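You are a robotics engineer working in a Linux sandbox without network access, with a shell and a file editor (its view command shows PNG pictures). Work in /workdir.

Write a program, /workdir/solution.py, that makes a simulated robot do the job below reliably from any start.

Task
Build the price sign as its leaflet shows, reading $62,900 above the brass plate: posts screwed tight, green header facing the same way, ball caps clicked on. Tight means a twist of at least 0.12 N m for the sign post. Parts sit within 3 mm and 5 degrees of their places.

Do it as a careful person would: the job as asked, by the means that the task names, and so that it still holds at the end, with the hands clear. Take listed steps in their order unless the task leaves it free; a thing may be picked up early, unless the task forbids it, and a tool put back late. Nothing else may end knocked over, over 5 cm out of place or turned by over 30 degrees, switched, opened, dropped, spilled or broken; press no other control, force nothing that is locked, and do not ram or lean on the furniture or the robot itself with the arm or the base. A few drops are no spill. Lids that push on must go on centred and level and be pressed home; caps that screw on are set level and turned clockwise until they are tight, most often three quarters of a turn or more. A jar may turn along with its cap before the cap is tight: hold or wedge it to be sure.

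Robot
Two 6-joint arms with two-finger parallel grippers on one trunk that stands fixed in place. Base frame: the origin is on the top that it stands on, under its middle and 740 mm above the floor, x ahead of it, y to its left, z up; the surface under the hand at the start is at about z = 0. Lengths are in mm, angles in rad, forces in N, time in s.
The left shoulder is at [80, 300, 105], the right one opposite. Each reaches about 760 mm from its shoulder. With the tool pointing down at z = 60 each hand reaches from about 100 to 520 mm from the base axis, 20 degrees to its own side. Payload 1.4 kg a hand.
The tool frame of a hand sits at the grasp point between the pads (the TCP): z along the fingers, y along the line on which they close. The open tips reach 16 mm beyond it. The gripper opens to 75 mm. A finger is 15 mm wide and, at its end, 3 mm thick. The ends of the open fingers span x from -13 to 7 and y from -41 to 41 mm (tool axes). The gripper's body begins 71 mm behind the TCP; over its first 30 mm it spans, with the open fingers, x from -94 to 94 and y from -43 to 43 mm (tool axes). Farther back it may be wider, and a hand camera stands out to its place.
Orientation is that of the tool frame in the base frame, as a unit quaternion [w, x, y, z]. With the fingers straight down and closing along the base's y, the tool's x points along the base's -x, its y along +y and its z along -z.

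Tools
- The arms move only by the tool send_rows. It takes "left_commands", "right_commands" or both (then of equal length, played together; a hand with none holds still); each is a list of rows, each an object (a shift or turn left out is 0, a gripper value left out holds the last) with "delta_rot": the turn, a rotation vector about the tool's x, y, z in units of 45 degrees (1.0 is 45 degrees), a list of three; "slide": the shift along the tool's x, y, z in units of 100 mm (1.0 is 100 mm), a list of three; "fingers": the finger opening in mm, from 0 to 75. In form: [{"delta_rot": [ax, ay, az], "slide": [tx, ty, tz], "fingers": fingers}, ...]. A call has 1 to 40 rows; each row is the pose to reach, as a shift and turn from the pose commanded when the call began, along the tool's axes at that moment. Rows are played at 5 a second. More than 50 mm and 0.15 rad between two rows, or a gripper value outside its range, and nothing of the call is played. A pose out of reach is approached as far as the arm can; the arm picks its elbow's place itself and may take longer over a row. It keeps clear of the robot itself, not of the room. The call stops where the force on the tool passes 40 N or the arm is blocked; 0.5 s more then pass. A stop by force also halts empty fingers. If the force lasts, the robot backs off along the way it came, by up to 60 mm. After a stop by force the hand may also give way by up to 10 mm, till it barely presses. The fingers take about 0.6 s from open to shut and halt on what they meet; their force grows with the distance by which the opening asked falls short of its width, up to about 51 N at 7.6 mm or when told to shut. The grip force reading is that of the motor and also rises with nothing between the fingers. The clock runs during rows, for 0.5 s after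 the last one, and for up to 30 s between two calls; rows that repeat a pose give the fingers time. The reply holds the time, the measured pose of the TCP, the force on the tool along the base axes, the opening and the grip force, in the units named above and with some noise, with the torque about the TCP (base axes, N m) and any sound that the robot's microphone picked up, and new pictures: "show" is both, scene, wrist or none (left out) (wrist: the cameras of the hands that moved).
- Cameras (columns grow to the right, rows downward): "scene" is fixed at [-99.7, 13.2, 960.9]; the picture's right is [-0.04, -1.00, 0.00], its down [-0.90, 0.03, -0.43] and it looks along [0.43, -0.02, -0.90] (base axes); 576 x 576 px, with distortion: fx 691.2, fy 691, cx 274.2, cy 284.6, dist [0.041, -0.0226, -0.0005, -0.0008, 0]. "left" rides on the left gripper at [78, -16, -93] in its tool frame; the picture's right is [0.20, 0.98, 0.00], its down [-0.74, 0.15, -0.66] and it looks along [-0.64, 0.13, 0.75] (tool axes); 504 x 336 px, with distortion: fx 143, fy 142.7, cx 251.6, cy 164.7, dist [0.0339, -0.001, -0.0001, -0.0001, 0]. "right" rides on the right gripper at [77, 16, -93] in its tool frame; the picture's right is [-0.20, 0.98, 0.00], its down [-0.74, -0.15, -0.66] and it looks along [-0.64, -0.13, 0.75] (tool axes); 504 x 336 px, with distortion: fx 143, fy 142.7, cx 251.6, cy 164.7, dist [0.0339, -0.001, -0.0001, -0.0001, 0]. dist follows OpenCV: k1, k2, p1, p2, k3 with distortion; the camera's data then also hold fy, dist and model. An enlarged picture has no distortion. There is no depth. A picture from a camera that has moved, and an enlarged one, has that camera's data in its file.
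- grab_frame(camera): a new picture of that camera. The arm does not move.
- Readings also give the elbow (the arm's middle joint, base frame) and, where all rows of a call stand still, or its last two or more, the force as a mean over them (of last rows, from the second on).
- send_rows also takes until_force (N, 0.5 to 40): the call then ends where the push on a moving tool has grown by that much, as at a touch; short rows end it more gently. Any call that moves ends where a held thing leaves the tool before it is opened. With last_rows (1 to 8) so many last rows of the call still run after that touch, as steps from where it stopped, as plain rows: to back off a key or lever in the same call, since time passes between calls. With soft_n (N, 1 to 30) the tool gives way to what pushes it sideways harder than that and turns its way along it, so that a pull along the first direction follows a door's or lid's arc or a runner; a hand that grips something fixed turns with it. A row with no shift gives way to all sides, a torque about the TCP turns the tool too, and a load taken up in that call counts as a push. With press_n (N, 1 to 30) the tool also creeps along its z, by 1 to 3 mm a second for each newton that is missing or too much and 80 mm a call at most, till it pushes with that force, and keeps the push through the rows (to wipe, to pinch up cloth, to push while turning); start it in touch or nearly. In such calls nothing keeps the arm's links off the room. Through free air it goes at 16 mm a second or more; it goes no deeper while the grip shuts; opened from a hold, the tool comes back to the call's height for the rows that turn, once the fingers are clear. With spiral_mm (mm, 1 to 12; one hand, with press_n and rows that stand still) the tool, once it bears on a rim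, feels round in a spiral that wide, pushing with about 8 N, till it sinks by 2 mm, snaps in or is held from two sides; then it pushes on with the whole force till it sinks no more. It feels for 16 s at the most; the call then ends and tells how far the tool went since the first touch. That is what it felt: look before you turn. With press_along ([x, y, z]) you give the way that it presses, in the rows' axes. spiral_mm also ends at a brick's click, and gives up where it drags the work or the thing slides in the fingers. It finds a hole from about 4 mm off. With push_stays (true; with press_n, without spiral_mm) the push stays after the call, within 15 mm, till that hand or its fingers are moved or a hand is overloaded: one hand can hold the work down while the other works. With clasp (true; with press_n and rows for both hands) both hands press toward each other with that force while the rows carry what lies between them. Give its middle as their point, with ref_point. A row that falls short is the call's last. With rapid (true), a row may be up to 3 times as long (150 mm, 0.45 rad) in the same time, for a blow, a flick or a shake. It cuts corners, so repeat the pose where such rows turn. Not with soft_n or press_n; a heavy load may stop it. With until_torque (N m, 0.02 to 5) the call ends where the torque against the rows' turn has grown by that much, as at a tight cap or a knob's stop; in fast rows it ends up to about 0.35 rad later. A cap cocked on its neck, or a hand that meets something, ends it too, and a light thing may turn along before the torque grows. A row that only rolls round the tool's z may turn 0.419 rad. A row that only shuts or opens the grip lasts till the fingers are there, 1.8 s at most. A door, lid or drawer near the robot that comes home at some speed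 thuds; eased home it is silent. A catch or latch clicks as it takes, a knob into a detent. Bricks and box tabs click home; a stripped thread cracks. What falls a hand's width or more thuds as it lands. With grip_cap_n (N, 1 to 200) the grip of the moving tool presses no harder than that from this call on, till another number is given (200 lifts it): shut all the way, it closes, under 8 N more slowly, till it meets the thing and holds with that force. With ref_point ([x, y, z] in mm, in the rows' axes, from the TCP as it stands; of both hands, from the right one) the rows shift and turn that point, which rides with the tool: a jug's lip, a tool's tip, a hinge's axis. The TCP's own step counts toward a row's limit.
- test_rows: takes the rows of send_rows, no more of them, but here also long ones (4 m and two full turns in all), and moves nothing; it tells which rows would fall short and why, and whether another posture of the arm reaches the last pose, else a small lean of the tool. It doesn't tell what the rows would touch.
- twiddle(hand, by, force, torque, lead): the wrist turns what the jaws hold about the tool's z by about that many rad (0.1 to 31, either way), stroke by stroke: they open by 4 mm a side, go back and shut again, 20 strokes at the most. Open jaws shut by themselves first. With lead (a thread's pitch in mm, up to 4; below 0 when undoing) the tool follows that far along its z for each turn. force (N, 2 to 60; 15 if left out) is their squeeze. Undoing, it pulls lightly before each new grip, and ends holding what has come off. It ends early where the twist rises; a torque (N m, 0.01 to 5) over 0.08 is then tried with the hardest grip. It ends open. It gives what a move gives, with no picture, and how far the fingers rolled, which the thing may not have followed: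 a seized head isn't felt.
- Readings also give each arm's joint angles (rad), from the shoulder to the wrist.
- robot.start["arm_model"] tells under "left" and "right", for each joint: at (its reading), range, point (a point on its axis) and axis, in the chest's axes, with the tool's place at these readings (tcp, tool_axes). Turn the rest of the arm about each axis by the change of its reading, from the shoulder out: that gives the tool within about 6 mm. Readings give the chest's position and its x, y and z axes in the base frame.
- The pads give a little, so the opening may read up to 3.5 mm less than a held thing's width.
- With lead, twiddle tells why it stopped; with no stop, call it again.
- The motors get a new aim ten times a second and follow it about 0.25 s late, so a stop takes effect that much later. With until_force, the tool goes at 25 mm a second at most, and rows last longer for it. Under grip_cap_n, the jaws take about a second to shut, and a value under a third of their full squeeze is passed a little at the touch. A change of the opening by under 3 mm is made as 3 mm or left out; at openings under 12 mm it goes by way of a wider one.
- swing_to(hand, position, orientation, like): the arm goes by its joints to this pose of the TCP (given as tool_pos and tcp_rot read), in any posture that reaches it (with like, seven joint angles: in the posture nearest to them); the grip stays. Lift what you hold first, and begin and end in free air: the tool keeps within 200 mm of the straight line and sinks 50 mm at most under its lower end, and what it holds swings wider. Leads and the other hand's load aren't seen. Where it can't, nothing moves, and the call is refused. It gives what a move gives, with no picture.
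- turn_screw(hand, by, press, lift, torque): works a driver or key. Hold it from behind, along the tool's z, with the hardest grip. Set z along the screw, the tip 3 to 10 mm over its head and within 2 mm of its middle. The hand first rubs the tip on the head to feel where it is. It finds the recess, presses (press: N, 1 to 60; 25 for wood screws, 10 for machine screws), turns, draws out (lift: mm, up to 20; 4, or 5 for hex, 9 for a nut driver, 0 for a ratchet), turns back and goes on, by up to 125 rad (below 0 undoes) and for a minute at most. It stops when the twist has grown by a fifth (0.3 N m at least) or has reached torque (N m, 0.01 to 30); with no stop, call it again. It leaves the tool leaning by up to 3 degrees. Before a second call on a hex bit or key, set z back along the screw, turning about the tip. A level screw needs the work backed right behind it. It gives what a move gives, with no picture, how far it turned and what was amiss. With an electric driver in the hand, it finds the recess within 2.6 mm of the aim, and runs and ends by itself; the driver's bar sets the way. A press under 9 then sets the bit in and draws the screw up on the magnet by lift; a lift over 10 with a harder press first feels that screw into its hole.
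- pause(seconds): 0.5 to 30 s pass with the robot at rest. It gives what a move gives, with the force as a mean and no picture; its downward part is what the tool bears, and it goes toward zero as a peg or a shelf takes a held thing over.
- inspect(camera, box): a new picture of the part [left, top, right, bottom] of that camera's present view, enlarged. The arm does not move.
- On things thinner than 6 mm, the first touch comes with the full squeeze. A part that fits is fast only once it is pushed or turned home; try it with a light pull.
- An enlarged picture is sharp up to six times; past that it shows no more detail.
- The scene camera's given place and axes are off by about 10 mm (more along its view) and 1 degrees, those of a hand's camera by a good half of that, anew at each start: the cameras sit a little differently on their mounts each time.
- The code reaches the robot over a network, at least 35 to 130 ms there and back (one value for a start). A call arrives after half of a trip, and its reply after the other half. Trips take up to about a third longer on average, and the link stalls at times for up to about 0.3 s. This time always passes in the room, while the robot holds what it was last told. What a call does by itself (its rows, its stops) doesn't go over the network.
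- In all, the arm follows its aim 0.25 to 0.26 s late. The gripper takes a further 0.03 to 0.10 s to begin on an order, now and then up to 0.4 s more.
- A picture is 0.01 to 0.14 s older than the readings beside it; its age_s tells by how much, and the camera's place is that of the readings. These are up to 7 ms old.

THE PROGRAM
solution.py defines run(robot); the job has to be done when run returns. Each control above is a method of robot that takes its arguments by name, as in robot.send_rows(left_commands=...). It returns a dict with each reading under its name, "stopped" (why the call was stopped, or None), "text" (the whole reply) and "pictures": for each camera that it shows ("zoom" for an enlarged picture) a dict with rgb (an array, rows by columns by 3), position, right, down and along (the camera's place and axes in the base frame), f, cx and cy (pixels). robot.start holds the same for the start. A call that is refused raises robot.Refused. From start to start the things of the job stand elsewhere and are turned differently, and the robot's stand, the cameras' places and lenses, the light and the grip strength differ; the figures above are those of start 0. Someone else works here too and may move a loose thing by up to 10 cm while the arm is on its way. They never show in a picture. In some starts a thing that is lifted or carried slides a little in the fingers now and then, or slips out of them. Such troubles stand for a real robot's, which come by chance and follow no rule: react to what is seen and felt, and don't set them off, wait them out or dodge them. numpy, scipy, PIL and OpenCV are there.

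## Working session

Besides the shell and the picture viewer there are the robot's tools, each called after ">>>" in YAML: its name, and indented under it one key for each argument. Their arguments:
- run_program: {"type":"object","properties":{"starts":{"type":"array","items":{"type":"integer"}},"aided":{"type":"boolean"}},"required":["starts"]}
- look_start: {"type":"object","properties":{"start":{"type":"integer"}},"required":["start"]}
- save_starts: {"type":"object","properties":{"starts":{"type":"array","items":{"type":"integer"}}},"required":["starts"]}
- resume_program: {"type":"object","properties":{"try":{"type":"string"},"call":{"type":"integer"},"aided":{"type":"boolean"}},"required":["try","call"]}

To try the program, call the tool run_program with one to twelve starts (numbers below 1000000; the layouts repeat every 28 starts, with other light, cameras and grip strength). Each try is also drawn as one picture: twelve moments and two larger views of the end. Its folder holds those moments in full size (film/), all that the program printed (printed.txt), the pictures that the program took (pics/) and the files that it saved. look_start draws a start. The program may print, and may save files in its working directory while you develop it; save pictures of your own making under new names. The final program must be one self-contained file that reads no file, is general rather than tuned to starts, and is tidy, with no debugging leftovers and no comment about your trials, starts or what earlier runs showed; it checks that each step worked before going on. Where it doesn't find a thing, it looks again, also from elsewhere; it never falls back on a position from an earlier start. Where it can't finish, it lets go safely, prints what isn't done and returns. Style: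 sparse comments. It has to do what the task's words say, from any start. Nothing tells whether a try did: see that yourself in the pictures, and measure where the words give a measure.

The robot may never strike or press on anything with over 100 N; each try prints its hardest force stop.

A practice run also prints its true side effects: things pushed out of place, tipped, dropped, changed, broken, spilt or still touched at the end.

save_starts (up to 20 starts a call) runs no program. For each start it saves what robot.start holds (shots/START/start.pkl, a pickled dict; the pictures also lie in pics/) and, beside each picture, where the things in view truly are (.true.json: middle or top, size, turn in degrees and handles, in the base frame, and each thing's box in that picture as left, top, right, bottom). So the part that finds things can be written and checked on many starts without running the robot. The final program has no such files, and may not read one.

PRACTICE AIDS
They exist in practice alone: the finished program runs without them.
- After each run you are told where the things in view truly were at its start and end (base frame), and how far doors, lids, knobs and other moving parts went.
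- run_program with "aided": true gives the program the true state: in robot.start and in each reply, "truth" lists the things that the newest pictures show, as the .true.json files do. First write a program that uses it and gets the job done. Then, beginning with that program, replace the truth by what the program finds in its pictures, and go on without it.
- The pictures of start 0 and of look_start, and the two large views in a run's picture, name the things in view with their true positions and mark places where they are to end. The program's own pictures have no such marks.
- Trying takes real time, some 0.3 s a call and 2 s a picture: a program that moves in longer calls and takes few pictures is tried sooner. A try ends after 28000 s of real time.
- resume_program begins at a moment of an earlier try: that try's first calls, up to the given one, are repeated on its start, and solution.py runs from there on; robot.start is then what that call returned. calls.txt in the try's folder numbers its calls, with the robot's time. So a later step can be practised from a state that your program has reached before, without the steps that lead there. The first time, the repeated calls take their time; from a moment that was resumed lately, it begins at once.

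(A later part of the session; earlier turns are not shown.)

```bash
cd /workdir && ls && wc -l src/*.py dev/*.py && cat build.py && cat src/a_geom.py src/b_vision.py
```

```text
build.py
dev
mont.py
old
pics
runs
shots
solution.py
src
start0
v
   184 src/a_geom.py
   237 src/b_vision.py
    69 src/c_chain.py
    87 src/d_parts.py
   170 src/e_belief.py
   142 src/f_arm.py
   127 src/g_bench.py
   184 src/h_plan.py
   131 src/i_job.py
    32 dev/base.py
    46 dev/dbg.py
    26 dev/kin.py
    35 dev/lib.py
    20 dev/p1.py
    35 dev/p2.py
    24 dev/p3.py
    23 dev/q1.py
    29 dev/q2.py
    15 dev/t1.py
    15 dev/t10.py
    47 dev/t11.py
    41 dev/t12.py
    13 dev/t13.py
    34 dev/t14.py
    20 dev/t15.py
    35 dev/t16.py
    18 dev/t17.py
    13 dev/t18.py
    10 dev/t19.py
    15 dev/t2.py
     8 dev/t3.py
    34 dev/t4.py
    26 dev/t5.py
    29 dev/t6.py
    30 dev/t7.py
     3 dev/t8.py
    33 dev/t9.py
  2040 total
import sys,glob,re
src=''.join(open(f).read() for f in sorted(glob.glob('/workdir/src/[a-z]_*.py')))
if len(sys.argv)>1 and sys.argv[1]=='final':
    src=''.join(l for l in src.splitlines(True) if not l.rstrip().endswith('#dbg'))
else:
    src+=open('/workdir/dev/dbg.py').read()
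    for f in sys.argv[1:]: src+='\n\n'+open(f).read()
compile(src,'s','exec');open('/workdir/solution.py','w').write(src);print(len(src.splitlines()),'lines')
import itertools
from collections import namedtuple

import cv2
import numpy as np
from scipy.linalg import block_diag
from scipy.spatial import ConvexHull
from scipy.spatial.distance import cdist
from scipy.spatial.transform import Rotation

# ---------------------------------------------------------------- geometry

X, Y, Z = np.eye(3)
DEG = np.pi / 180
inv = np.linalg.inv
norm = np.linalg.norm


def unit(v):
    return v / np.maximum(norm(v, axis=-1, keepdims=True), 1e-12)


def rot(v):
    return cv2.Rodrigues(np.asarray(v, float))[0]


def rotvec(R):
    return Rotation.from_matrix(R[:3, :3]).as_rotvec()


def upright(R):
    u, _, v = np.linalg.svd(R)
    return u @ v


def skew(v):
    return np.array([[0, -v[2], v[1]], [v[2], 0, -v[0]], [-v[1], v[0], 0]])


def pose(R=np.eye(3), p=(0, 0, 0)):
    T = np.eye(4)
    T[:3, :3], T[:3, 3] = R, p
    return T


def shift(x=0., y=0., z=0.):
    return pose(p=(x, y, z))


def turn(axis, angle):
    return pose(rot(axis * angle))


def flat(x, y, yaw, z=0.):
    return pose(rot(Z * yaw), (x, y, z))


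def twist(v):
    return pose(rot(v[3:6]), v[:3])


def untwist(T):
    return np.r_[T[:3, 3], rotvec(T)]


def adjoint(T):
    R = T[:3, :3]
    return np.block([[R, skew(T[:3, 3]) @ R], [np.zeros((3, 3)), R]])


def apply(T, pts):
    return np.asarray(pts) @ T[:3, :3].T + T[:3, 3]


def yaw_of(T):
    return np.arctan2(T[1, 0], T[0, 0])


def angle_between(a, b):
    return np.arccos(np.clip(unit(a) @ unit(b), -1, 1))


def blend(A, B, t):
    return pose(A[:3, :3] @ rot(t * rotvec(inv(A) @ B)), (1 - t) * A[:3, 3] + t * B[:3, 3])


class Solid:
    """A convex body with its faces and edges."""

    def __init__(self, pts):
        self.pts = pts = np.asarray(pts, float)
        hull = ConvexHull(pts)
        self.planes = hull.equations[np.unique(hull.equations.round(4) + 0., axis=0, return_index=True)[1]]
        edges = []
        for i, (corners, others) in enumerate(zip(hull.simplices, hull.neighbors)):
            for k, j in enumerate(others):
                n, m = hull.equations[i, :3], hull.equations[j, :3]
                if i < j and n @ m < 0.99999:
                    edges.append([*pts[np.delete(corners, k)], n, m])
        self.edges = np.array(edges)
        crate = np.c_[np.r_[np.eye(3), -np.eye(3)], np.r_[-pts.max(0), pts.min(0)]]
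        self.bounds = crate if len(self.planes) > 10 else np.unique(np.r_[crate, self.planes].round(4) + 0., axis=0)

    def outline(self, eye, step):
        """Points on the silhouette seen from eye, with their tangents and outward directions."""
        a, b, n, m = self.edges.transpose(1, 0, 2)
        rim = (((eye - a) * n).sum(1) > 0) != (((eye - a) * m).sum(1) > 0)
        return sample_edges(a[rim], b[rim], (n + m)[rim], step)

    def hides(self, eye, pts, reach=0.995):
        """Whether the sight line from eye to each point passes through this body."""
        height = self.planes[:, :3] @ eye + self.planes[:, 3]
        rate = (pts - eye) @ self.planes[:, :3].T
        rate[np.abs(rate) < 1e-9] = 1e-9
        t = -height / rate
        enter = np.where(rate < 0, t, 0).max(1)
        return enter < np.minimum(np.where(rate > 0, t, np.inf).min(1), reach)

    def distance(self, pts):
        """A lower bound on the distance of points from this body."""
        return np.max(self.bounds[:, :3] @ pts.T + self.bounds[:, 3:], 0)


def sample_edges(a, b, outward, step):
    count = np.maximum(1, np.round(norm(b - a, axis=1) / step)).astype(int)
    k = np.repeat(np.arange(len(a)), count)
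    t = (np.arange(len(k)) - np.repeat(np.cumsum(count) - count, count) + 0.5) / count[k]
    return a[k] + t[:, None] * (b - a)[k], unit(b - a)[k], unit(outward)[k]


def box(x, y, z):
    return Solid(list(itertools.product(x, y, z)))


def lathe(*profile, sides=24, x=0.):
    a = np.arange(sides) * 2 * np.pi / sides
    return Solid([(x + r * np.cos(t), r * np.sin(t), z) for r, z in profile for t in a])



def passes_near(eye, pts, centres, radii):
    """Whether the sight line from eye to each point meets one of the balls."""
    length = norm(pts - eye, axis=1)[:, None]
    ahead = (pts - eye) @ (centres - eye).T / length
    nearest = np.clip(ahead, 0, length)
    return (((centres - eye) ** 2).sum(1) - 2 * nearest * ahead + nearest ** 2 < np.square(radii)).any(1)


class Shape:
    """Convex solids of given materials; rims are the edges of openings in upward faces."""

    def __init__(self, *solids, rims=()):
        self.solids, self.rims = solids, np.array(rims, float).reshape(-1, 3, 3)
        self.material = solids[0][1]
        self.pts = np.vstack([solid.pts for solid, _ in solids])
        self.centre = (self.pts.min(0) + self.pts.max(0)) / 2
        self.radius = norm(self.pts - self.centre, axis=1).max()
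        skin = np.vstack([self.pts] + [sample_edges(s.edges[:, 0], s.edges[:, 1], s.edges[:, 2], 8)[0] for s, _ in solids])
        self.skin = skin[np.unique((skin / 13).round(), axis=0, return_index=True)[1]]

    def hides(self, eye, pts, reach=0.995):
        hidden = passes_near(eye, pts, self.centre[None], self.radius)
        if hidden.any():
            hidden[hidden] = np.any([solid.hides(eye, pts[hidden], reach) for solid, _ in self.solids], 0)
        return hidden

    def distance(self, pts):
        return np.min([solid.distance(pts) for solid, _ in self.solids], 0)

    def contours(self, eye, step):
        """For each material: visible points of the outline, their tangents and their outward directions."""
        for solid, material in self.solids:
            p, tangent, out = solid.outline(eye, step)
            side = np.cross(tangent, unit(p - eye))
            side = unit(side * np.sign((side * out).sum(1))[:, None])
            keep = np.ones(len(p), bool)
            for other, stuff in self.solids:
                if other is not solid:
                    keep &= ~other.hides(eye, p + 0.6 * side, np.inf if stuff == material else 0.999)
            yield material, p[keep], tangent[keep], side[keep]
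        if len(self.rims) and eye[2] > self.rims[0, 0, 2]:
            p, tangent, out = sample_edges(*self.rims.transpose(1, 0, 2), step)
            keep = ~self.hides(eye, p + 0.3 * Z)
            yield "rim", p[keep], tangent[keep], out[keep]


# ---------------------------------------------------------------- pictures

def chroma(rgb):
    level = np.log(rgb + 4.)
    return level[..., 0] - level[..., 1], level[..., 1] - level[..., 2]


def ramp(x, low, high):
    return np.clip((x - low) / (high - low), 0, 1)


def table_colour(rgb):
    """The colour of the commonest chroma among the pixels of middling brightness."""
    rgb = cv2.blur(rgb.astype(np.float32), (5, 5))
    level = rgb.mean(-1)
    rgb = rgb[(level > 0.55 * np.percentile(level, 80)) & (level < 235)]
    uv = np.stack(chroma(rgb), 1)
    near = np.ones(len(uv), bool)
    for radius in (0.12, 0.08, 0.05):
        off = norm(uv - np.median(uv[near], 0), axis=1)
        near = off <= max(radius, off.min())
    u, v = np.median(uv[near], 0)
    return (np.median(rgb[near, 1]) + 4) * np.exp([u, 0, -v]) - 4


def likeness(material, rgb, table):
    """How well colours fit a material, from 0 to 1, judged against the colour of the grey table."""
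    u, v = (a - b for a, b in zip(chroma(rgb), chroma(table)))
    level = rgb.mean(-1)
    if material == "red":
        return ramp(u - 0.7 * np.maximum(v, 0), 0.06, 0.20)
    if material == "green":
        return ramp(0.5 * np.minimum(v, 0.15) - u, 0.11, 0.24)
    if material == "brass":
        return ramp(v, 0.28, 0.50)
    if material == "wood":
        return ramp(v, 0.08, 0.20) * ramp(u, 0.0, 0.08) * ramp(v - 0.7 * u, -0.05, 0.03)
    if material == "dark":
        return ramp(-level, -115, -80) * ramp(-np.abs(u), -0.25, -0.15) * ramp(-v, -0.2, -0.08)
    grey = ramp(-np.abs(u), -0.22, -0.12) * ramp(-v, -0.24, -0.12)
    return grey * (ramp(level / table.mean(), 1.15, 1.35) if material == "paper" else ramp(level, 35, 60))


def camera_pose(shot):
    return pose(upright(np.array([shot["right"], shot["down"], shot["along"]], float).T), shot["position"])


class Picture:
    """A shot with its lens; its pose follows what is believed about the camera that took it."""

    def __init__(self, shot, camera):
        self.rgb = cv2.GaussianBlur(shot["rgb"].astype(np.float32), (0, 0), 0.7)
        self.camera = camera
        self.offset = inv(camera.nominal()) @ camera_pose(shot)
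        self.f = np.array([shot["f"], shot.get("fy", shot["f"])])
        self.c = np.array([shot["cx"], shot["cy"]]) - 0.5
        self.k = np.array(shot.get("dist", np.zeros(5)), float)
        self.size = np.array(self.rgb.shape[1::-1])

    @property
    def pose(self):
        return self.camera.pose @ self.offset

    def distort(self, xy):
        k, x, y = self.k, xy[..., 0], xy[..., 1]
        r = np.minimum(x * x + y * y, 6.)
        s = 1 + r * (k[0] + r * (k[1] + r * k[4]))
        return np.stack([x * s + 2 * k[2] * x * y + k[3] * (r + 2 * x * x),
                         y * s + 2 * k[3] * x * y + k[2] * (r + 2 * y * y)], -1)

    def project(self, pts):
        """Pixels of points given in the camera's frame."""
        return self.distort(pts[..., :2] / np.maximum(pts[..., 2:], 1.)) * self.f + self.c

    def pixels(self, pts):
        return self.project(apply(inv(self.pose), pts))

    def on_plane(self, px, z):
        """Where the sight lines of pixels meet the level z."""
        seen = (np.asarray(px, float) - self.c) / self.f
        xy = seen.copy()
        for _ in range(8):
            xy += 0.9 * (seen - self.distort(xy))
        C = self.pose
        ray = np.concatenate([xy, np.ones_like(xy[..., :1])], -1) @ C[:3, :3].T
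        return C[:3, 3] + ray * (z - C[2, 3]) / np.minimum(ray[..., 2:], -1e-3)

    def inside(self, px, margin=2):
        return ((px >= margin) & (px < self.size - 1 - margin)).all(-1)

    def colours(self, px):
        px = px.astype(np.float32)
        return cv2.remap(self.rgb, px[..., 0], px[..., 1], cv2.INTER_LINEAR, borderMode=cv2.BORDER_REPLICATE)

    def likeness(self, material, rgb=None):
        return likeness(material, self.rgb if rgb is None else rgb, self.camera.table)

    def silhouette(self, shape, T, border=0):
        """A mask of the shape at T and the pixel of the mask's corner; None if it is far out of view."""
        local = inv(self.pose) @ T
        hulls = [self.project(apply(local, solid.pts)) for solid, _ in shape.solids]
        low, high = np.floor(np.vstack(hulls).min(0)) - border, np.ceil(np.vstack(hulls).max(0)) + border
        if (high - low > 3 * self.size).any() or apply(local, shape.pts)[:, 2].min() < 10:
            return None
        mask = np.zeros((high - low + 1).astype(int)[::-1], np.uint8)
        for px in hulls:
            cv2.fillConvexPoly(mask, cv2.convexHull(((px - low) * 16).round().astype(np.int32)), 1, shift=4)
        return mask, low.astype(int)

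    def mask(self, shape, T):
        outline = self.silhouette(shape, T)
        if outline is None:
            return np.zeros(self.size[::-1], bool)
        return window(outline[0], -outline[1], self.size) > 0


def window(image, corner, size):
    """A part of an image, filled with zeros where it reaches beyond it."""
    move = np.array([[1., 0, -corner[0]], [0, 1, -corner[1]]])
    return cv2.warpAffine(image, move, (int(size[0]), int(size[1])), flags=cv2.INTER_NEAREST)


def best_overlap(pic, votes, shape, T, play):
    """Slide a shape over the table, by play mm at most, to where it covers the most votes.

    Returns their sum, the share of the silhouette that this makes, and the new pose.
    """
    outline = pic.silhouette(shape, T)
    if outline is None:
        return 0, 0, T
    mask, corner = outline
    centre = apply(T, shape.centre)
    reach = int(np.clip(play * pic.f[0] / norm(centre - pic.pose[:3, 3]), 2, 200))
    area = window(votes, corner - reach, np.array(mask.shape[::-1]) + 2 * reach)
    _, gain, _, spot = cv2.minMaxLoc(cv2.matchTemplate(area, mask.astype(np.float32), cv2.TM_CCORR))
    moved = pic.on_plane(pic.pixels(centre) + spot - reach, centre[2])
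    return gain, gain / mask.sum(), shift(*(moved - centre)) @ T


def patches(pic, votes, least):
    """The middles of the connected patches of positive votes that show at least so many mm² of table."""
    mask = cv2.morphologyEx((votes > 0).astype(np.uint8), cv2.MORPH_CLOSE, np.ones((3, 3)))
    _, _, stats, middles = cv2.connectedComponentsWithStats(mask)
    stats, middles = stats[1:], middles[1:]
    scale = norm(pic.on_plane(middles, 20) - pic.pose[:3, 3], axis=1) / pic.f[0]
    area = stats[:, cv2.CC_STAT_AREA] * scale ** 2
    return [middles[k] for k in np.argsort(-area) if area[k] > least and stats[k, cv2.CC_STAT_AREA] > 8]


def best_pose(pic, votes, kind, middle):
    """The resting pose of a kind of thing that best explains the votes round a pixel, as best_overlap gives it."""
    shape, trials = kind.shape, []
    for rest, yaws in kind.rests:
        centre = apply(rest, shape.centre)
        spot = pic.on_plane(middle, centre[2])
        for yaw in yaws:
            T = flat(*spot[:2], yaw) @ shift(-centre[0], -centre[1]) @ rest
            trials.append(best_overlap(pic, votes, shape, T, 0.7 * shape.radius + 10))
    T = max(trials, key=lambda trial: trial[0])[2]
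    about = shift(*apply(T, shape.centre))
    return max((best_overlap(pic, votes, shape, about @ turn(Z, angle) @ inv(about) @ T, 10)
                for angle in np.linspace(-1, 1, 7) * min(0.15, 10 / shape.radius)), key=lambda trial: trial[0])


def pixel_rates(pic, T, p, normal):
    """How fast the points p of a shape at T (camera frame) move along the normals under a twist of the shape."""
    q = apply(T, p)
    px = pic.project(q)
    rate = np.stack([((pic.project(q + 0.01 * axis) - px) * normal).sum(1) / 0.01 for axis in T[:3, :3].T], 1)
    return np.c_[rate, np.cross(p, rate)]


def find_edges(pic, T, shape, doubt, hidden):
    """Match the outline of a shape at T (camera frame), whose twist has the covariance doubt, to edges.

    Returns, for each match, the shape's point, the edge's pixel and normal, the pixels searched and the
    least scatter to expect; and how many points were sought.
    """
    eye = inv(T)[:3, 3]
    width = 2 if pic.f[0] < 250 else 3
    step = np.clip(5 * norm(eye - shape.centre) / pic.f[0], shape.radius / 60, 6)
    found, sought = [np.zeros((0, 9))], 0
    for material, p, tangent, out in shape.contours(eye, step):
        q = apply(T, p)
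        keep = (q[:, 2] > 15) & pic.inside(pic.project(q), 2 * width)
        if keep.any():
            keep[keep] = ~hidden(p[keep]) & ~hidden(p[keep] + 2 * out[keep] + (material == "rim") * 0.5 * Z)
        p, q, tangent, out = p[keep], q[keep], tangent[keep], out[keep]
        px = pic.project(q)
        along = unit(pic.project(q + 0.1 * tangent @ T[:3, :3].T) - px)
        normal = along[:, ::-1] * (1, -1)
        normal *= np.sign(((pic.project(q + 0.1 * out @ T[:3, :3].T) - px) * normal).sum(1))[:, None]
        rates = pixel_rates(pic, T, p, normal)
        spread = np.sqrt(((rates @ doubt) * rates).sum(1))
        scale = norm(rates[:, :3], axis=1)
        scatter = np.maximum(0.5, 0.15 * scale)
        reach = np.minimum(3 * spread + np.maximum(3, 4 * scatter), 90)
        keep = (spread < 2 * scale) & (scale > 1) if material == "rim" else np.ones(len(p), bool)
        if not keep.any():
            continue
        p, px, along, normal, reach, scatter = (a[keep] for a in (p, px, along, normal, reach, scatter))
        where, seen = strongest_edges(pic, material, px, along, normal, reach, width)
        found.append(np.c_[p, px + where[:, None] * normal, normal, reach, scatter][seen])
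        sought += len(p)
    return np.split(np.vstack(found), [3, 5, 7, 8], axis=1), sought


def strongest_edges(pic, material, px, along, normal, reach, width):
    """How far along each normal the material ends, and whether such an edge was seen."""
    span = int(reach.max()) + 2 * width + 1
    offsets = np.arange(-span, span + 1)
    line = px[:, None] + offsets[None, :, None] * normal[:, None]
    profile = np.mean([pic.colours(line + s * along[:, None]) for s in (-1.5, 0, 1.5)], 0)
    smooth = cv2.blur(profile, (width, 1), anchor=(0, 0))
    mid = np.arange(2 * width, len(offsets) - 2 * width)
    inner, outer = smooth[:, mid - 2 * width + 1], smooth[:, mid + width]
    slope = norm(profile[:, mid + 1] - profile[:, mid - 1], axis=-1)
    if material == "rim":
        gate = ramp(np.log((inner[..., 0] + 4) / (outer[..., 0] + 4)), 0.05, 0.2)
    elif material == "white":
        gate = pic.likeness(material, inner) * ramp(norm(inner - outer, axis=-1), 5, 15)
    elif material == "dark":
        gate = pic.likeness(material, inner) * ramp(outer.mean(-1) / (inner.mean(-1) + 4), 1.1, 1.4)
    else:
        gate = ramp(pic.likeness(material, inner) - pic.likeness(material, outer), 0.2, 0.6)
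    if material == "green":
        greener = ramp(chroma(outer)[0] - chroma(inner)[0], 0.01, 0.06)
        gate = np.maximum(gate, 0.7 * greener * ramp(outer.mean(-1) / (inner.mean(-1) + 4), 1.1, 1.4))
    peak = np.zeros(slope.shape, bool)
    peak[:, 1:-1] = (slope[:, 1:-1] >= slope[:, :-2]) & (slope[:, 1:-1] > slope[:, 2:])
    far = np.abs(offsets[mid]) / reach[:, None]
    score = peak * gate * np.sqrt(slope) * (1 - 0.5 * far ** 2) * (far <= 1) * pic.inside(line[:, mid], width)
    best = np.clip(score.argmax(1), 1, len(mid) - 2)
    a, b, c = (slope[np.arange(len(px)), best + d] for d in (-1, 0, 1))
    return offsets[mid][best] + 0.5 * (a - c) / np.minimum(a - 2 * b + c, -1e-6), score.max(1) > 1.2
```

```bash
cd /workdir && cat src/c_chain.py src/d_parts.py src/e_belief.py
```

```text
# ---------------------------------------------------------------- kinematics

class Chain:
    """The kinematics of one arm as its model gives them; all methods take batches."""

    JOINTS = [0, 1, 3, 4, 5, 6]

    def __init__(self, start, side):
        model = start["arm_model"][side]
        chest = pose(np.array(start["chest axes"], float).T, start["chest position"])
        self.at = np.array(model["at"])[self.JOINTS]
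        self.limits = np.array(model["range"])[self.JOINTS].T
        self.points = apply(chest, np.array(model["point"])[self.JOINTS])
        self.axes = unit(np.array(model["axis"])[self.JOINTS] @ chest[:3, :3].T)
        self.home = pose(upright(chest[:3, :3] @ np.array(model["tool_axes"]).T), apply(chest, model["tcp"]))
        p, a = self.points, self.axes
        self.wrist = p[5] + a[5] * ((p[4] - p[5]) @ a[5])

    def forward(self, q):
        """The tool's pose, and a point and the direction of each joint's axis."""
        q = np.asarray(q, float)
        T = np.broadcast_to(np.eye(4), q.shape[:-1] + (4, 4))
        points, axes = [], []
        for j, (p, a) in enumerate(zip(self.points, self.axes)):
            points.append(T[..., :3, :3] @ p + T[..., :3, 3])
            axes.append(T[..., :3, :3] @ a)
            angle, K = (q[..., j] - self.at[j])[..., None, None], skew(a)
            link = np.zeros(T.shape)
            link[..., :3, :3] = np.eye(3) + np.sin(angle) * K + (1 - np.cos(angle)) * (K @ K)
            link[..., :3, 3], link[..., 3, 3] = p - link[..., :3, :3] @ p, 1
            T = T @ link
        return T @ self.home, np.stack(points, -2), np.stack(axes, -2)

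    def inverse(self, T):
        """Joint angles with the elbow up; not a number where the pose is out of reach."""
        p, a = self.points, self.axes
        ahead = unit(np.cross(a[1], Z))
        side = np.cross(Z, ahead)
        move = T @ inv(self.home)
        wrist = move[..., :3, :3] @ self.wrist + move[..., :3, 3] - p[0]
        bearing = np.arctan2(wrist @ side, wrist @ ahead)
        c, s = np.cos(bearing), np.sin(bearing)
        roll = move[..., :3, :3] @ a[5]

        def plane(v):
            return v @ ahead + 1j * v[..., 2]

        def turned(v):
            return c * (v @ ahead) + s * (v @ side) + 1j * v[..., 2]

        pitch = -np.angle(turned(roll) / plane(a[5]))
        across = np.arcsin(np.clip(c * (roll @ side) - s * (roll @ ahead), -1, 1))
        upper, fore = plane(p[2] - p[1]), plane(p[3] - p[2])
        span = turned(wrist) - plane(self.wrist - p[3]) * np.exp(-1j * pitch) - plane(p[1] - p[0])
        cosine = (abs(span) ** 2 - abs(upper) ** 2 - abs(fore) ** 2) / (2 * abs(upper) * abs(fore))
        elbow = np.arccos(np.where(abs(cosine) < 0.985, cosine, np.nan)) + np.angle(fore / upper)
        with np.errstate(invalid="ignore"):
            shoulder = -np.angle(span / (upper + fore * np.exp(-1j * elbow)))
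        q = self.at + np.stack([bearing * np.sign(a[0, 2]), shoulder, elbow, pitch - shoulder - elbow,
                                (across - np.arcsin(a[5] @ side)) * np.sign(np.cross(a[4], a[5]) @ side), 0 * c], -1)
        short = self.forward(q)[0]
        q[..., 5] += np.sign(a[5] @ self.home[:3, 2]) * np.arctan2((short[..., :3, 1] * T[..., :3, 0]).sum(-1),
                                                                  (short[..., :3, 0] * T[..., :3, 0]).sum(-1))
        return q

    def margin(self, q):
        return np.nan_to_num(np.minimum(q - self.limits[0], self.limits[1] - q).min(-1), nan=-9.)


# ---------------------------------------------------------------- the parts and the gripper

PRICE = "$62900"
PLINTH_TOP, SLOT_FLOOR, RACK_FLOOR, STUD_X = 26, 13.5, 5, 162
POST_SHOULDER, POST_TOP, BAR = 69, 93, 12
OPENING = 22
DOWN = pose(np.diag([-1., 1, -1]))

Grasp = namedtuple("Grasp", "pose width cost")
Kind = namedtuple("Kind", "name shape rests grasps round", defaults=((), False))


def slot_rims(count, pitch, z):
    rims = []
    for x, s in itertools.product((np.arange(count) - (count - 1) / 2) * pitch, (-1, 1)):
        rims.append([(x - 21.6, s * 4.6, z), (x + 21.6, s * 4.6, z), -s * Y])
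        rims.append([(x + s * 21.6, -4.6, z), (x + s * 21.6, 4.6, z), -s * X])
    return rims


def lying(shape, T, count):
    """A resting pose on the table and the headings to try for it."""
    return shift(z=-apply(T, shape.pts)[:, 2].min()) @ T, np.arange(count) * 2 * np.pi / count


def grasps(z, width, tilts, spins=(0,), back=0., cost=0.):
    """Grasps round the point z of a part's axis, from its top, tilted about the closing line."""
    return [Grasp(shift(z=z) @ turn(Z, spin * DEG) @ DOWN @ turn(Y, tilt * DEG) @ shift(z=-back), width,
                  cost + (tilt / 45) ** 2 * (not back)) for spin in spins for tilt in tilts]


def make_kinds():
    level, along = np.eye(4), np.arange(0, 180, 4) * DEG
    plinth = Shape((box((-180, 180), (-36, 36), (0, PLINTH_TOP)), "red"),
                   *[(lathe((4, PLINTH_TOP), (4, 36.5), (3, 38), x=x), "brass") for x in (-STUD_X, STUD_X)],
                   rims=slot_rims(6, 47, PLINTH_TOP))
    rack = Shape((box((-215, 215), (-25, 25), (0, 16)), "wood"), rims=slot_rims(8, 52, 16))
    leaflet = Shape((Solid([(x, y + t, z) for x in (-210, 210) for t in (0, 3) for y, z in ((0, 0), (130, 266))]), "paper"))
    tile = Shape((box((-21, 21), (-4, 4), (0, 66)), "white"))
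    gable = Solid([(x, y, z) for y in (-4, 4) for x, z in ((-125, BAR), (125, BAR), (125, 44), (-125, 44), (0, 80))])
    header = Shape((box((-180, 180), (-16, 16), (0, BAR)), "green"), (gable, "green"))
    post = Shape((lathe((10, 0), (10, POST_SHOULDER)), "brass"),
                 (lathe((4, POST_SHOULDER), (4, 91.5), (3, POST_TOP)), "brass"))
    cap = Shape((lathe((10.4, 0), (10.4, 12.5), (7, 16)), "brass"),
                (lathe((7, 15), (12.3, 22), (12.5, 27.5), (9.5, 32), (3, 36)), "brass"))
    endwise = [Grasp(grasp.pose @ turn(Z, np.pi / 2), 36, 2) for grasp in grasps(18, 36, (-85, 85), back=7)]
    return (Kind("plinth", plinth, [(level, along)]),
            Kind("rack", rack, [(level, along)]),
            Kind("leaflet", leaflet, [(level, np.arange(-120, -59, 4) * DEG)]),
            Kind("tile", tile, [(level, along[::3]), lying(tile, turn(X, np.pi / 2), 16)],
                 grasps(60, 8, (0, -15, 15, -30, 30), (0, 180))),
            Kind("header", header, [(level, along)], grasps(58, 8, (0, -12, 12, -24, 24, -36, 36), (0, 180))),
            Kind("post", post, [(level, [0]), lying(post, turn(Y, np.pi / 2), 24)],
                 grasps(66, 20, [0]) + grasps(45, 20, (-55, 55, -90, 90), back=8, cost=1), True),
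            Kind("cap", cap, [lying(cap, turn(Y, 85 * DEG), 24), (level, [0])],
                 grasps(24.5, 25, (0, -50, 50, -60, 60, -72, 72, -85, 85, -100, 100), back=7) + endwise, True))


PLINTH, RACK, LEAFLET, TILE, HEADER, POST, CAP = make_kinds()


def finger_kind(side):
    def section(z, back, front, thick, bevel):
        return [(back, 0, z), (front + bevel, side * min(bevel, 1), z), (front, side * thick, z),
                (back, side * min(thick, 5), z)]

    tip, middle, root = section(16, -5.5, 6, 3, 0), section(-13, -26.5, 7, 8, 3), section(-35, -37, 8, 16.5, 0)
    return Kind("finger", Shape((Solid(tip + middle), "dark"), (Solid(middle + root), "dark")), ())


FINGERS = {side: finger_kind(side) for side in (-1, 1)}
FINGER_BALLS = np.array([(x, y, z, r) for z, y, r, xs in (
    (14, 1.5, 2, (-4, 4)), (7, 2, 3, (-9, 4)), (-1, 3, 3.5, (-14, -5, 4)), (-13, 4, 5, (-22, -9, 4)),
    (-24, 6, 7, (-26, -12, 2)), (-37, 8, 9, (-31, -15, 0)), (-56, 8, 13, (-58, -32, -4))) for x in xs], float)
PALM_BALLS = np.array([(-43 + 36 * np.cos(a), 29 * np.sin(a), -86, 16) for a in np.arange(8) * np.pi / 4]
                      + [(-43, 0, -118, 44), (25, 0, -100, 16), (50, 0, -100, 16)])
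TRUNK = Kind("trunk", Shape((lathe((52, 0), (52, 95), sides=8), "dark"), (box((-200, 24), (-24, 24), (95, 500)), "dark")), ())


def rack_slot(k):
    return shift((k - 3.5) * 52, 0, RACK_FLOOR)


def plinth_slot(k):
    return shift((k - 2.5) * 47, 0, SLOT_FLOOR)


# ---------------------------------------------------------------- what is believed about poses

class Belief:
    """A Kalman filter over the errors of all frames: cameras, arms and things. It is also the world's frame."""

    pose, located = np.eye(4), True

    def __init__(self):
        self.x, self.P = np.zeros(0), np.zeros((0, 0))

    def rates(self):
        return np.zeros((6, len(self.x)))

    def enrol(self, count):
        self.x, self.P = np.pad(self.x, (0, count)), np.pad(self.P, (0, count))
        return np.arange(len(self.x) - count, len(self.x))

    def fade(self, at, keep, sigma):
        """Keep that share of some errors and add new doubt to them."""
        self.x[at] *= keep
        self.P[at] *= np.reshape(keep, (-1, 1))
        self.P[:, at] *= keep
        self.P[at, at] += np.square(sigma)

    def observe(self, pictures, things, blockers, doubt=None):
        """Learn from the outlines of things; tells for each thing in view whether it is where it was believed."""
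        prior, verdict, things = self.x, {}, list(things)
        while things:
            self.x = prior
            P, shares = self.align(pictures, things, blockers, doubt)
            log("  saw", {t.name: round(float(s), 2) for t, s in shares.items()})  #dbg
            worst = min(shares, key=shares.get, default=None)
            if worst is None or shares[worst] > 0.4:
                self.P = P
                return verdict | dict.fromkeys(shares, True)
            verdict[worst] = False
            things = [thing for thing in shares if thing is not worst]
        self.x = prior
        return verdict

    def align(self, pictures, things, blockers, doubt):
        prior, P, shares = self.x, self.P, {}
        for width in (1, 0.65, 0.4, 0.22, 0.1, 0.03):
            placed = [(blocker, blocker.pose) for blocker in blockers]
            terms = [Sighting(pic, thing, placed, width, doubt) for pic in pictures for thing in things]
            things = [thing for thing in things if sum(t.sought for t in terms if t.thing is thing) >= 12]
            terms = [term for term in terms if term.thing in things]
            if not terms:
                self.x = prior
                return self.P, {}
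            for tight in (1, 0.6, 0.4):
                H, weight, pull, blur = zip(*(term.linearise(tight) for term in terms))
                H, weight, blur = np.vstack(H), block_diag(*weight), np.diag(np.concatenate(blur) ** 2)
                gain = self.P @ H.T @ inv(np.eye(len(H)) + weight @ (H @ self.P @ H.T + blur))
                self.x = prior + gain @ (weight @ H @ (self.x - prior) - np.concatenate(pull))
            P = self.P - gain @ weight @ H @ self.P
        for thing in things:
            mine = [term for term in terms if term.thing is thing]
            shares[thing] = sum(term.fitting() for term in mine) / sum(term.sought for term in mine)
        return (P + P.T) / 2, shares


class Sighting:
    """The edges that one picture shows of one thing."""

    def __init__(self, pic, thing, blockers, width, doubt):
        self.pic, self.thing = pic, thing
        T, H = self.relative()
        doubt = H @ thing.belief.P @ H.T if doubt is None else np.diag(np.square(doubt))
        eye, place = pic.pose[:3, 3], thing.pose

        def hidden(pts):
            pts = apply(place, pts)
            return np.any([b.hides(B, eye, pts) for b, B in blockers if b is not thing] + [np.zeros(len(pts))], 0)

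        found, self.sought = find_edges(pic, T, thing.shape, doubt * width ** 2, hidden)
        self.p, self.px, self.normal = found[:3]
        self.reach, self.scatter = found[3][:, 0], found[4][:, 0]

    def relative(self):
        """The thing's pose in the camera's frame, and how its twist there depends on the errors."""
        T = self.thing.pose
        return inv(self.pic.pose) @ T, adjoint(inv(T)) @ (self.thing.rates() - self.pic.camera.rates())

    def misfit(self, T):
        return ((self.pic.project(apply(T, self.p)) - self.px) * self.normal).sum(1)

    def linearise(self, tight):
        T, H = self.relative()
        r, J = self.misfit(T), pixel_rates(self.pic, T, self.p, self.normal)
        spread = np.maximum(self.scatter, 0.3 * tight * self.reach)
        w = 1 / (1 + (r / (1.5 * spread)) ** 2) ** 2 / (2.5 * spread) ** 2
        blur = 0.08 + 0.15 * norm(T[:3, 3]) / self.pic.f[0]
        return H, J.T @ (w[:, None] * J), J.T @ (w * r), blur * np.repeat([1, 1 / self.thing.shape.radius], 3)

    def fitting(self):
        return (np.abs(self.misfit(self.relative()[0])) < 3 * self.scatter).sum()


def doubts(x, y, z, about_x, about_y, about_z):
    return np.array([x, y, z, about_x * DEG, about_y * DEG, about_z * DEG])


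def on_table(slide, spin):
    return doubts(slide, slide, 0, 0, 0, spin)


IN_SLOT = doubts(0.4, 0.4, 0.3, 1.5, 0.3, 0.7)


class Frame:
    """A pose that rides on a parent frame; its error is a twist along the parent's axes about a pivot."""

    def __init__(self, belief):
        self.belief, self.at, self.parent = belief, belief.enrol(6), None

    def attach(self, parent, rel, sigma, pivot=None):
        self.parent, self.pivot = parent, shift(*(rel[:3, 3] if pivot is None else pivot))
        self.rest = inv(self.pivot) @ rel
        self.belief.fade(self.at, 0, sigma)

    def loosen(self, sigma):
        self.belief.fade(self.at, 1, sigma)

    @property
    def located(self):
        return self.parent is not None and self.parent.located

    @property
    def rel(self):
        return self.pivot @ twist(self.belief.x[self.at]) @ self.rest

    @property
    def pose(self):
        return self.parent.pose @ self.rel

    def rates(self):
        """How the world twist of this frame depends on the errors."""
        J = self.parent.rates()
        J[:, self.at] = adjoint(self.parent.pose @ self.pivot @ shift(*self.belief.x[self.at[:3]]))
        return J


class Thing(Frame):
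    def __init__(self, belief, kind, name=None):
        super().__init__(belief)
        self.kind, self.shape, self.name = kind, kind.shape, name or kind.name

    def hides(self, T, eye, pts):
        back = inv(T)
        return self.shape.hides(apply(back, eye), apply(back, pts))


class Camera(Frame):
    """The scene camera, or the camera of an arm."""

    def __init__(self, belief, name, shot, arm=None):
        super().__init__(belief)
        self.name, self.arm, self.table = name, arm, table_colour(shot["rgb"])
        given = camera_pose(shot)
        if arm:
            self.attach(arm, inv(arm.read) @ given, doubts(6, 6, 6, 0.6, 0.6, 0.6))
        else:
            self.attach(belief, given, doubts(10, 10, 16, 1, 1, 1))
        self.lens = Picture(shot, self)

    def nominal(self):
        return (self.arm.read if self.arm else np.eye(4)) @ self.pivot @ self.rest
```

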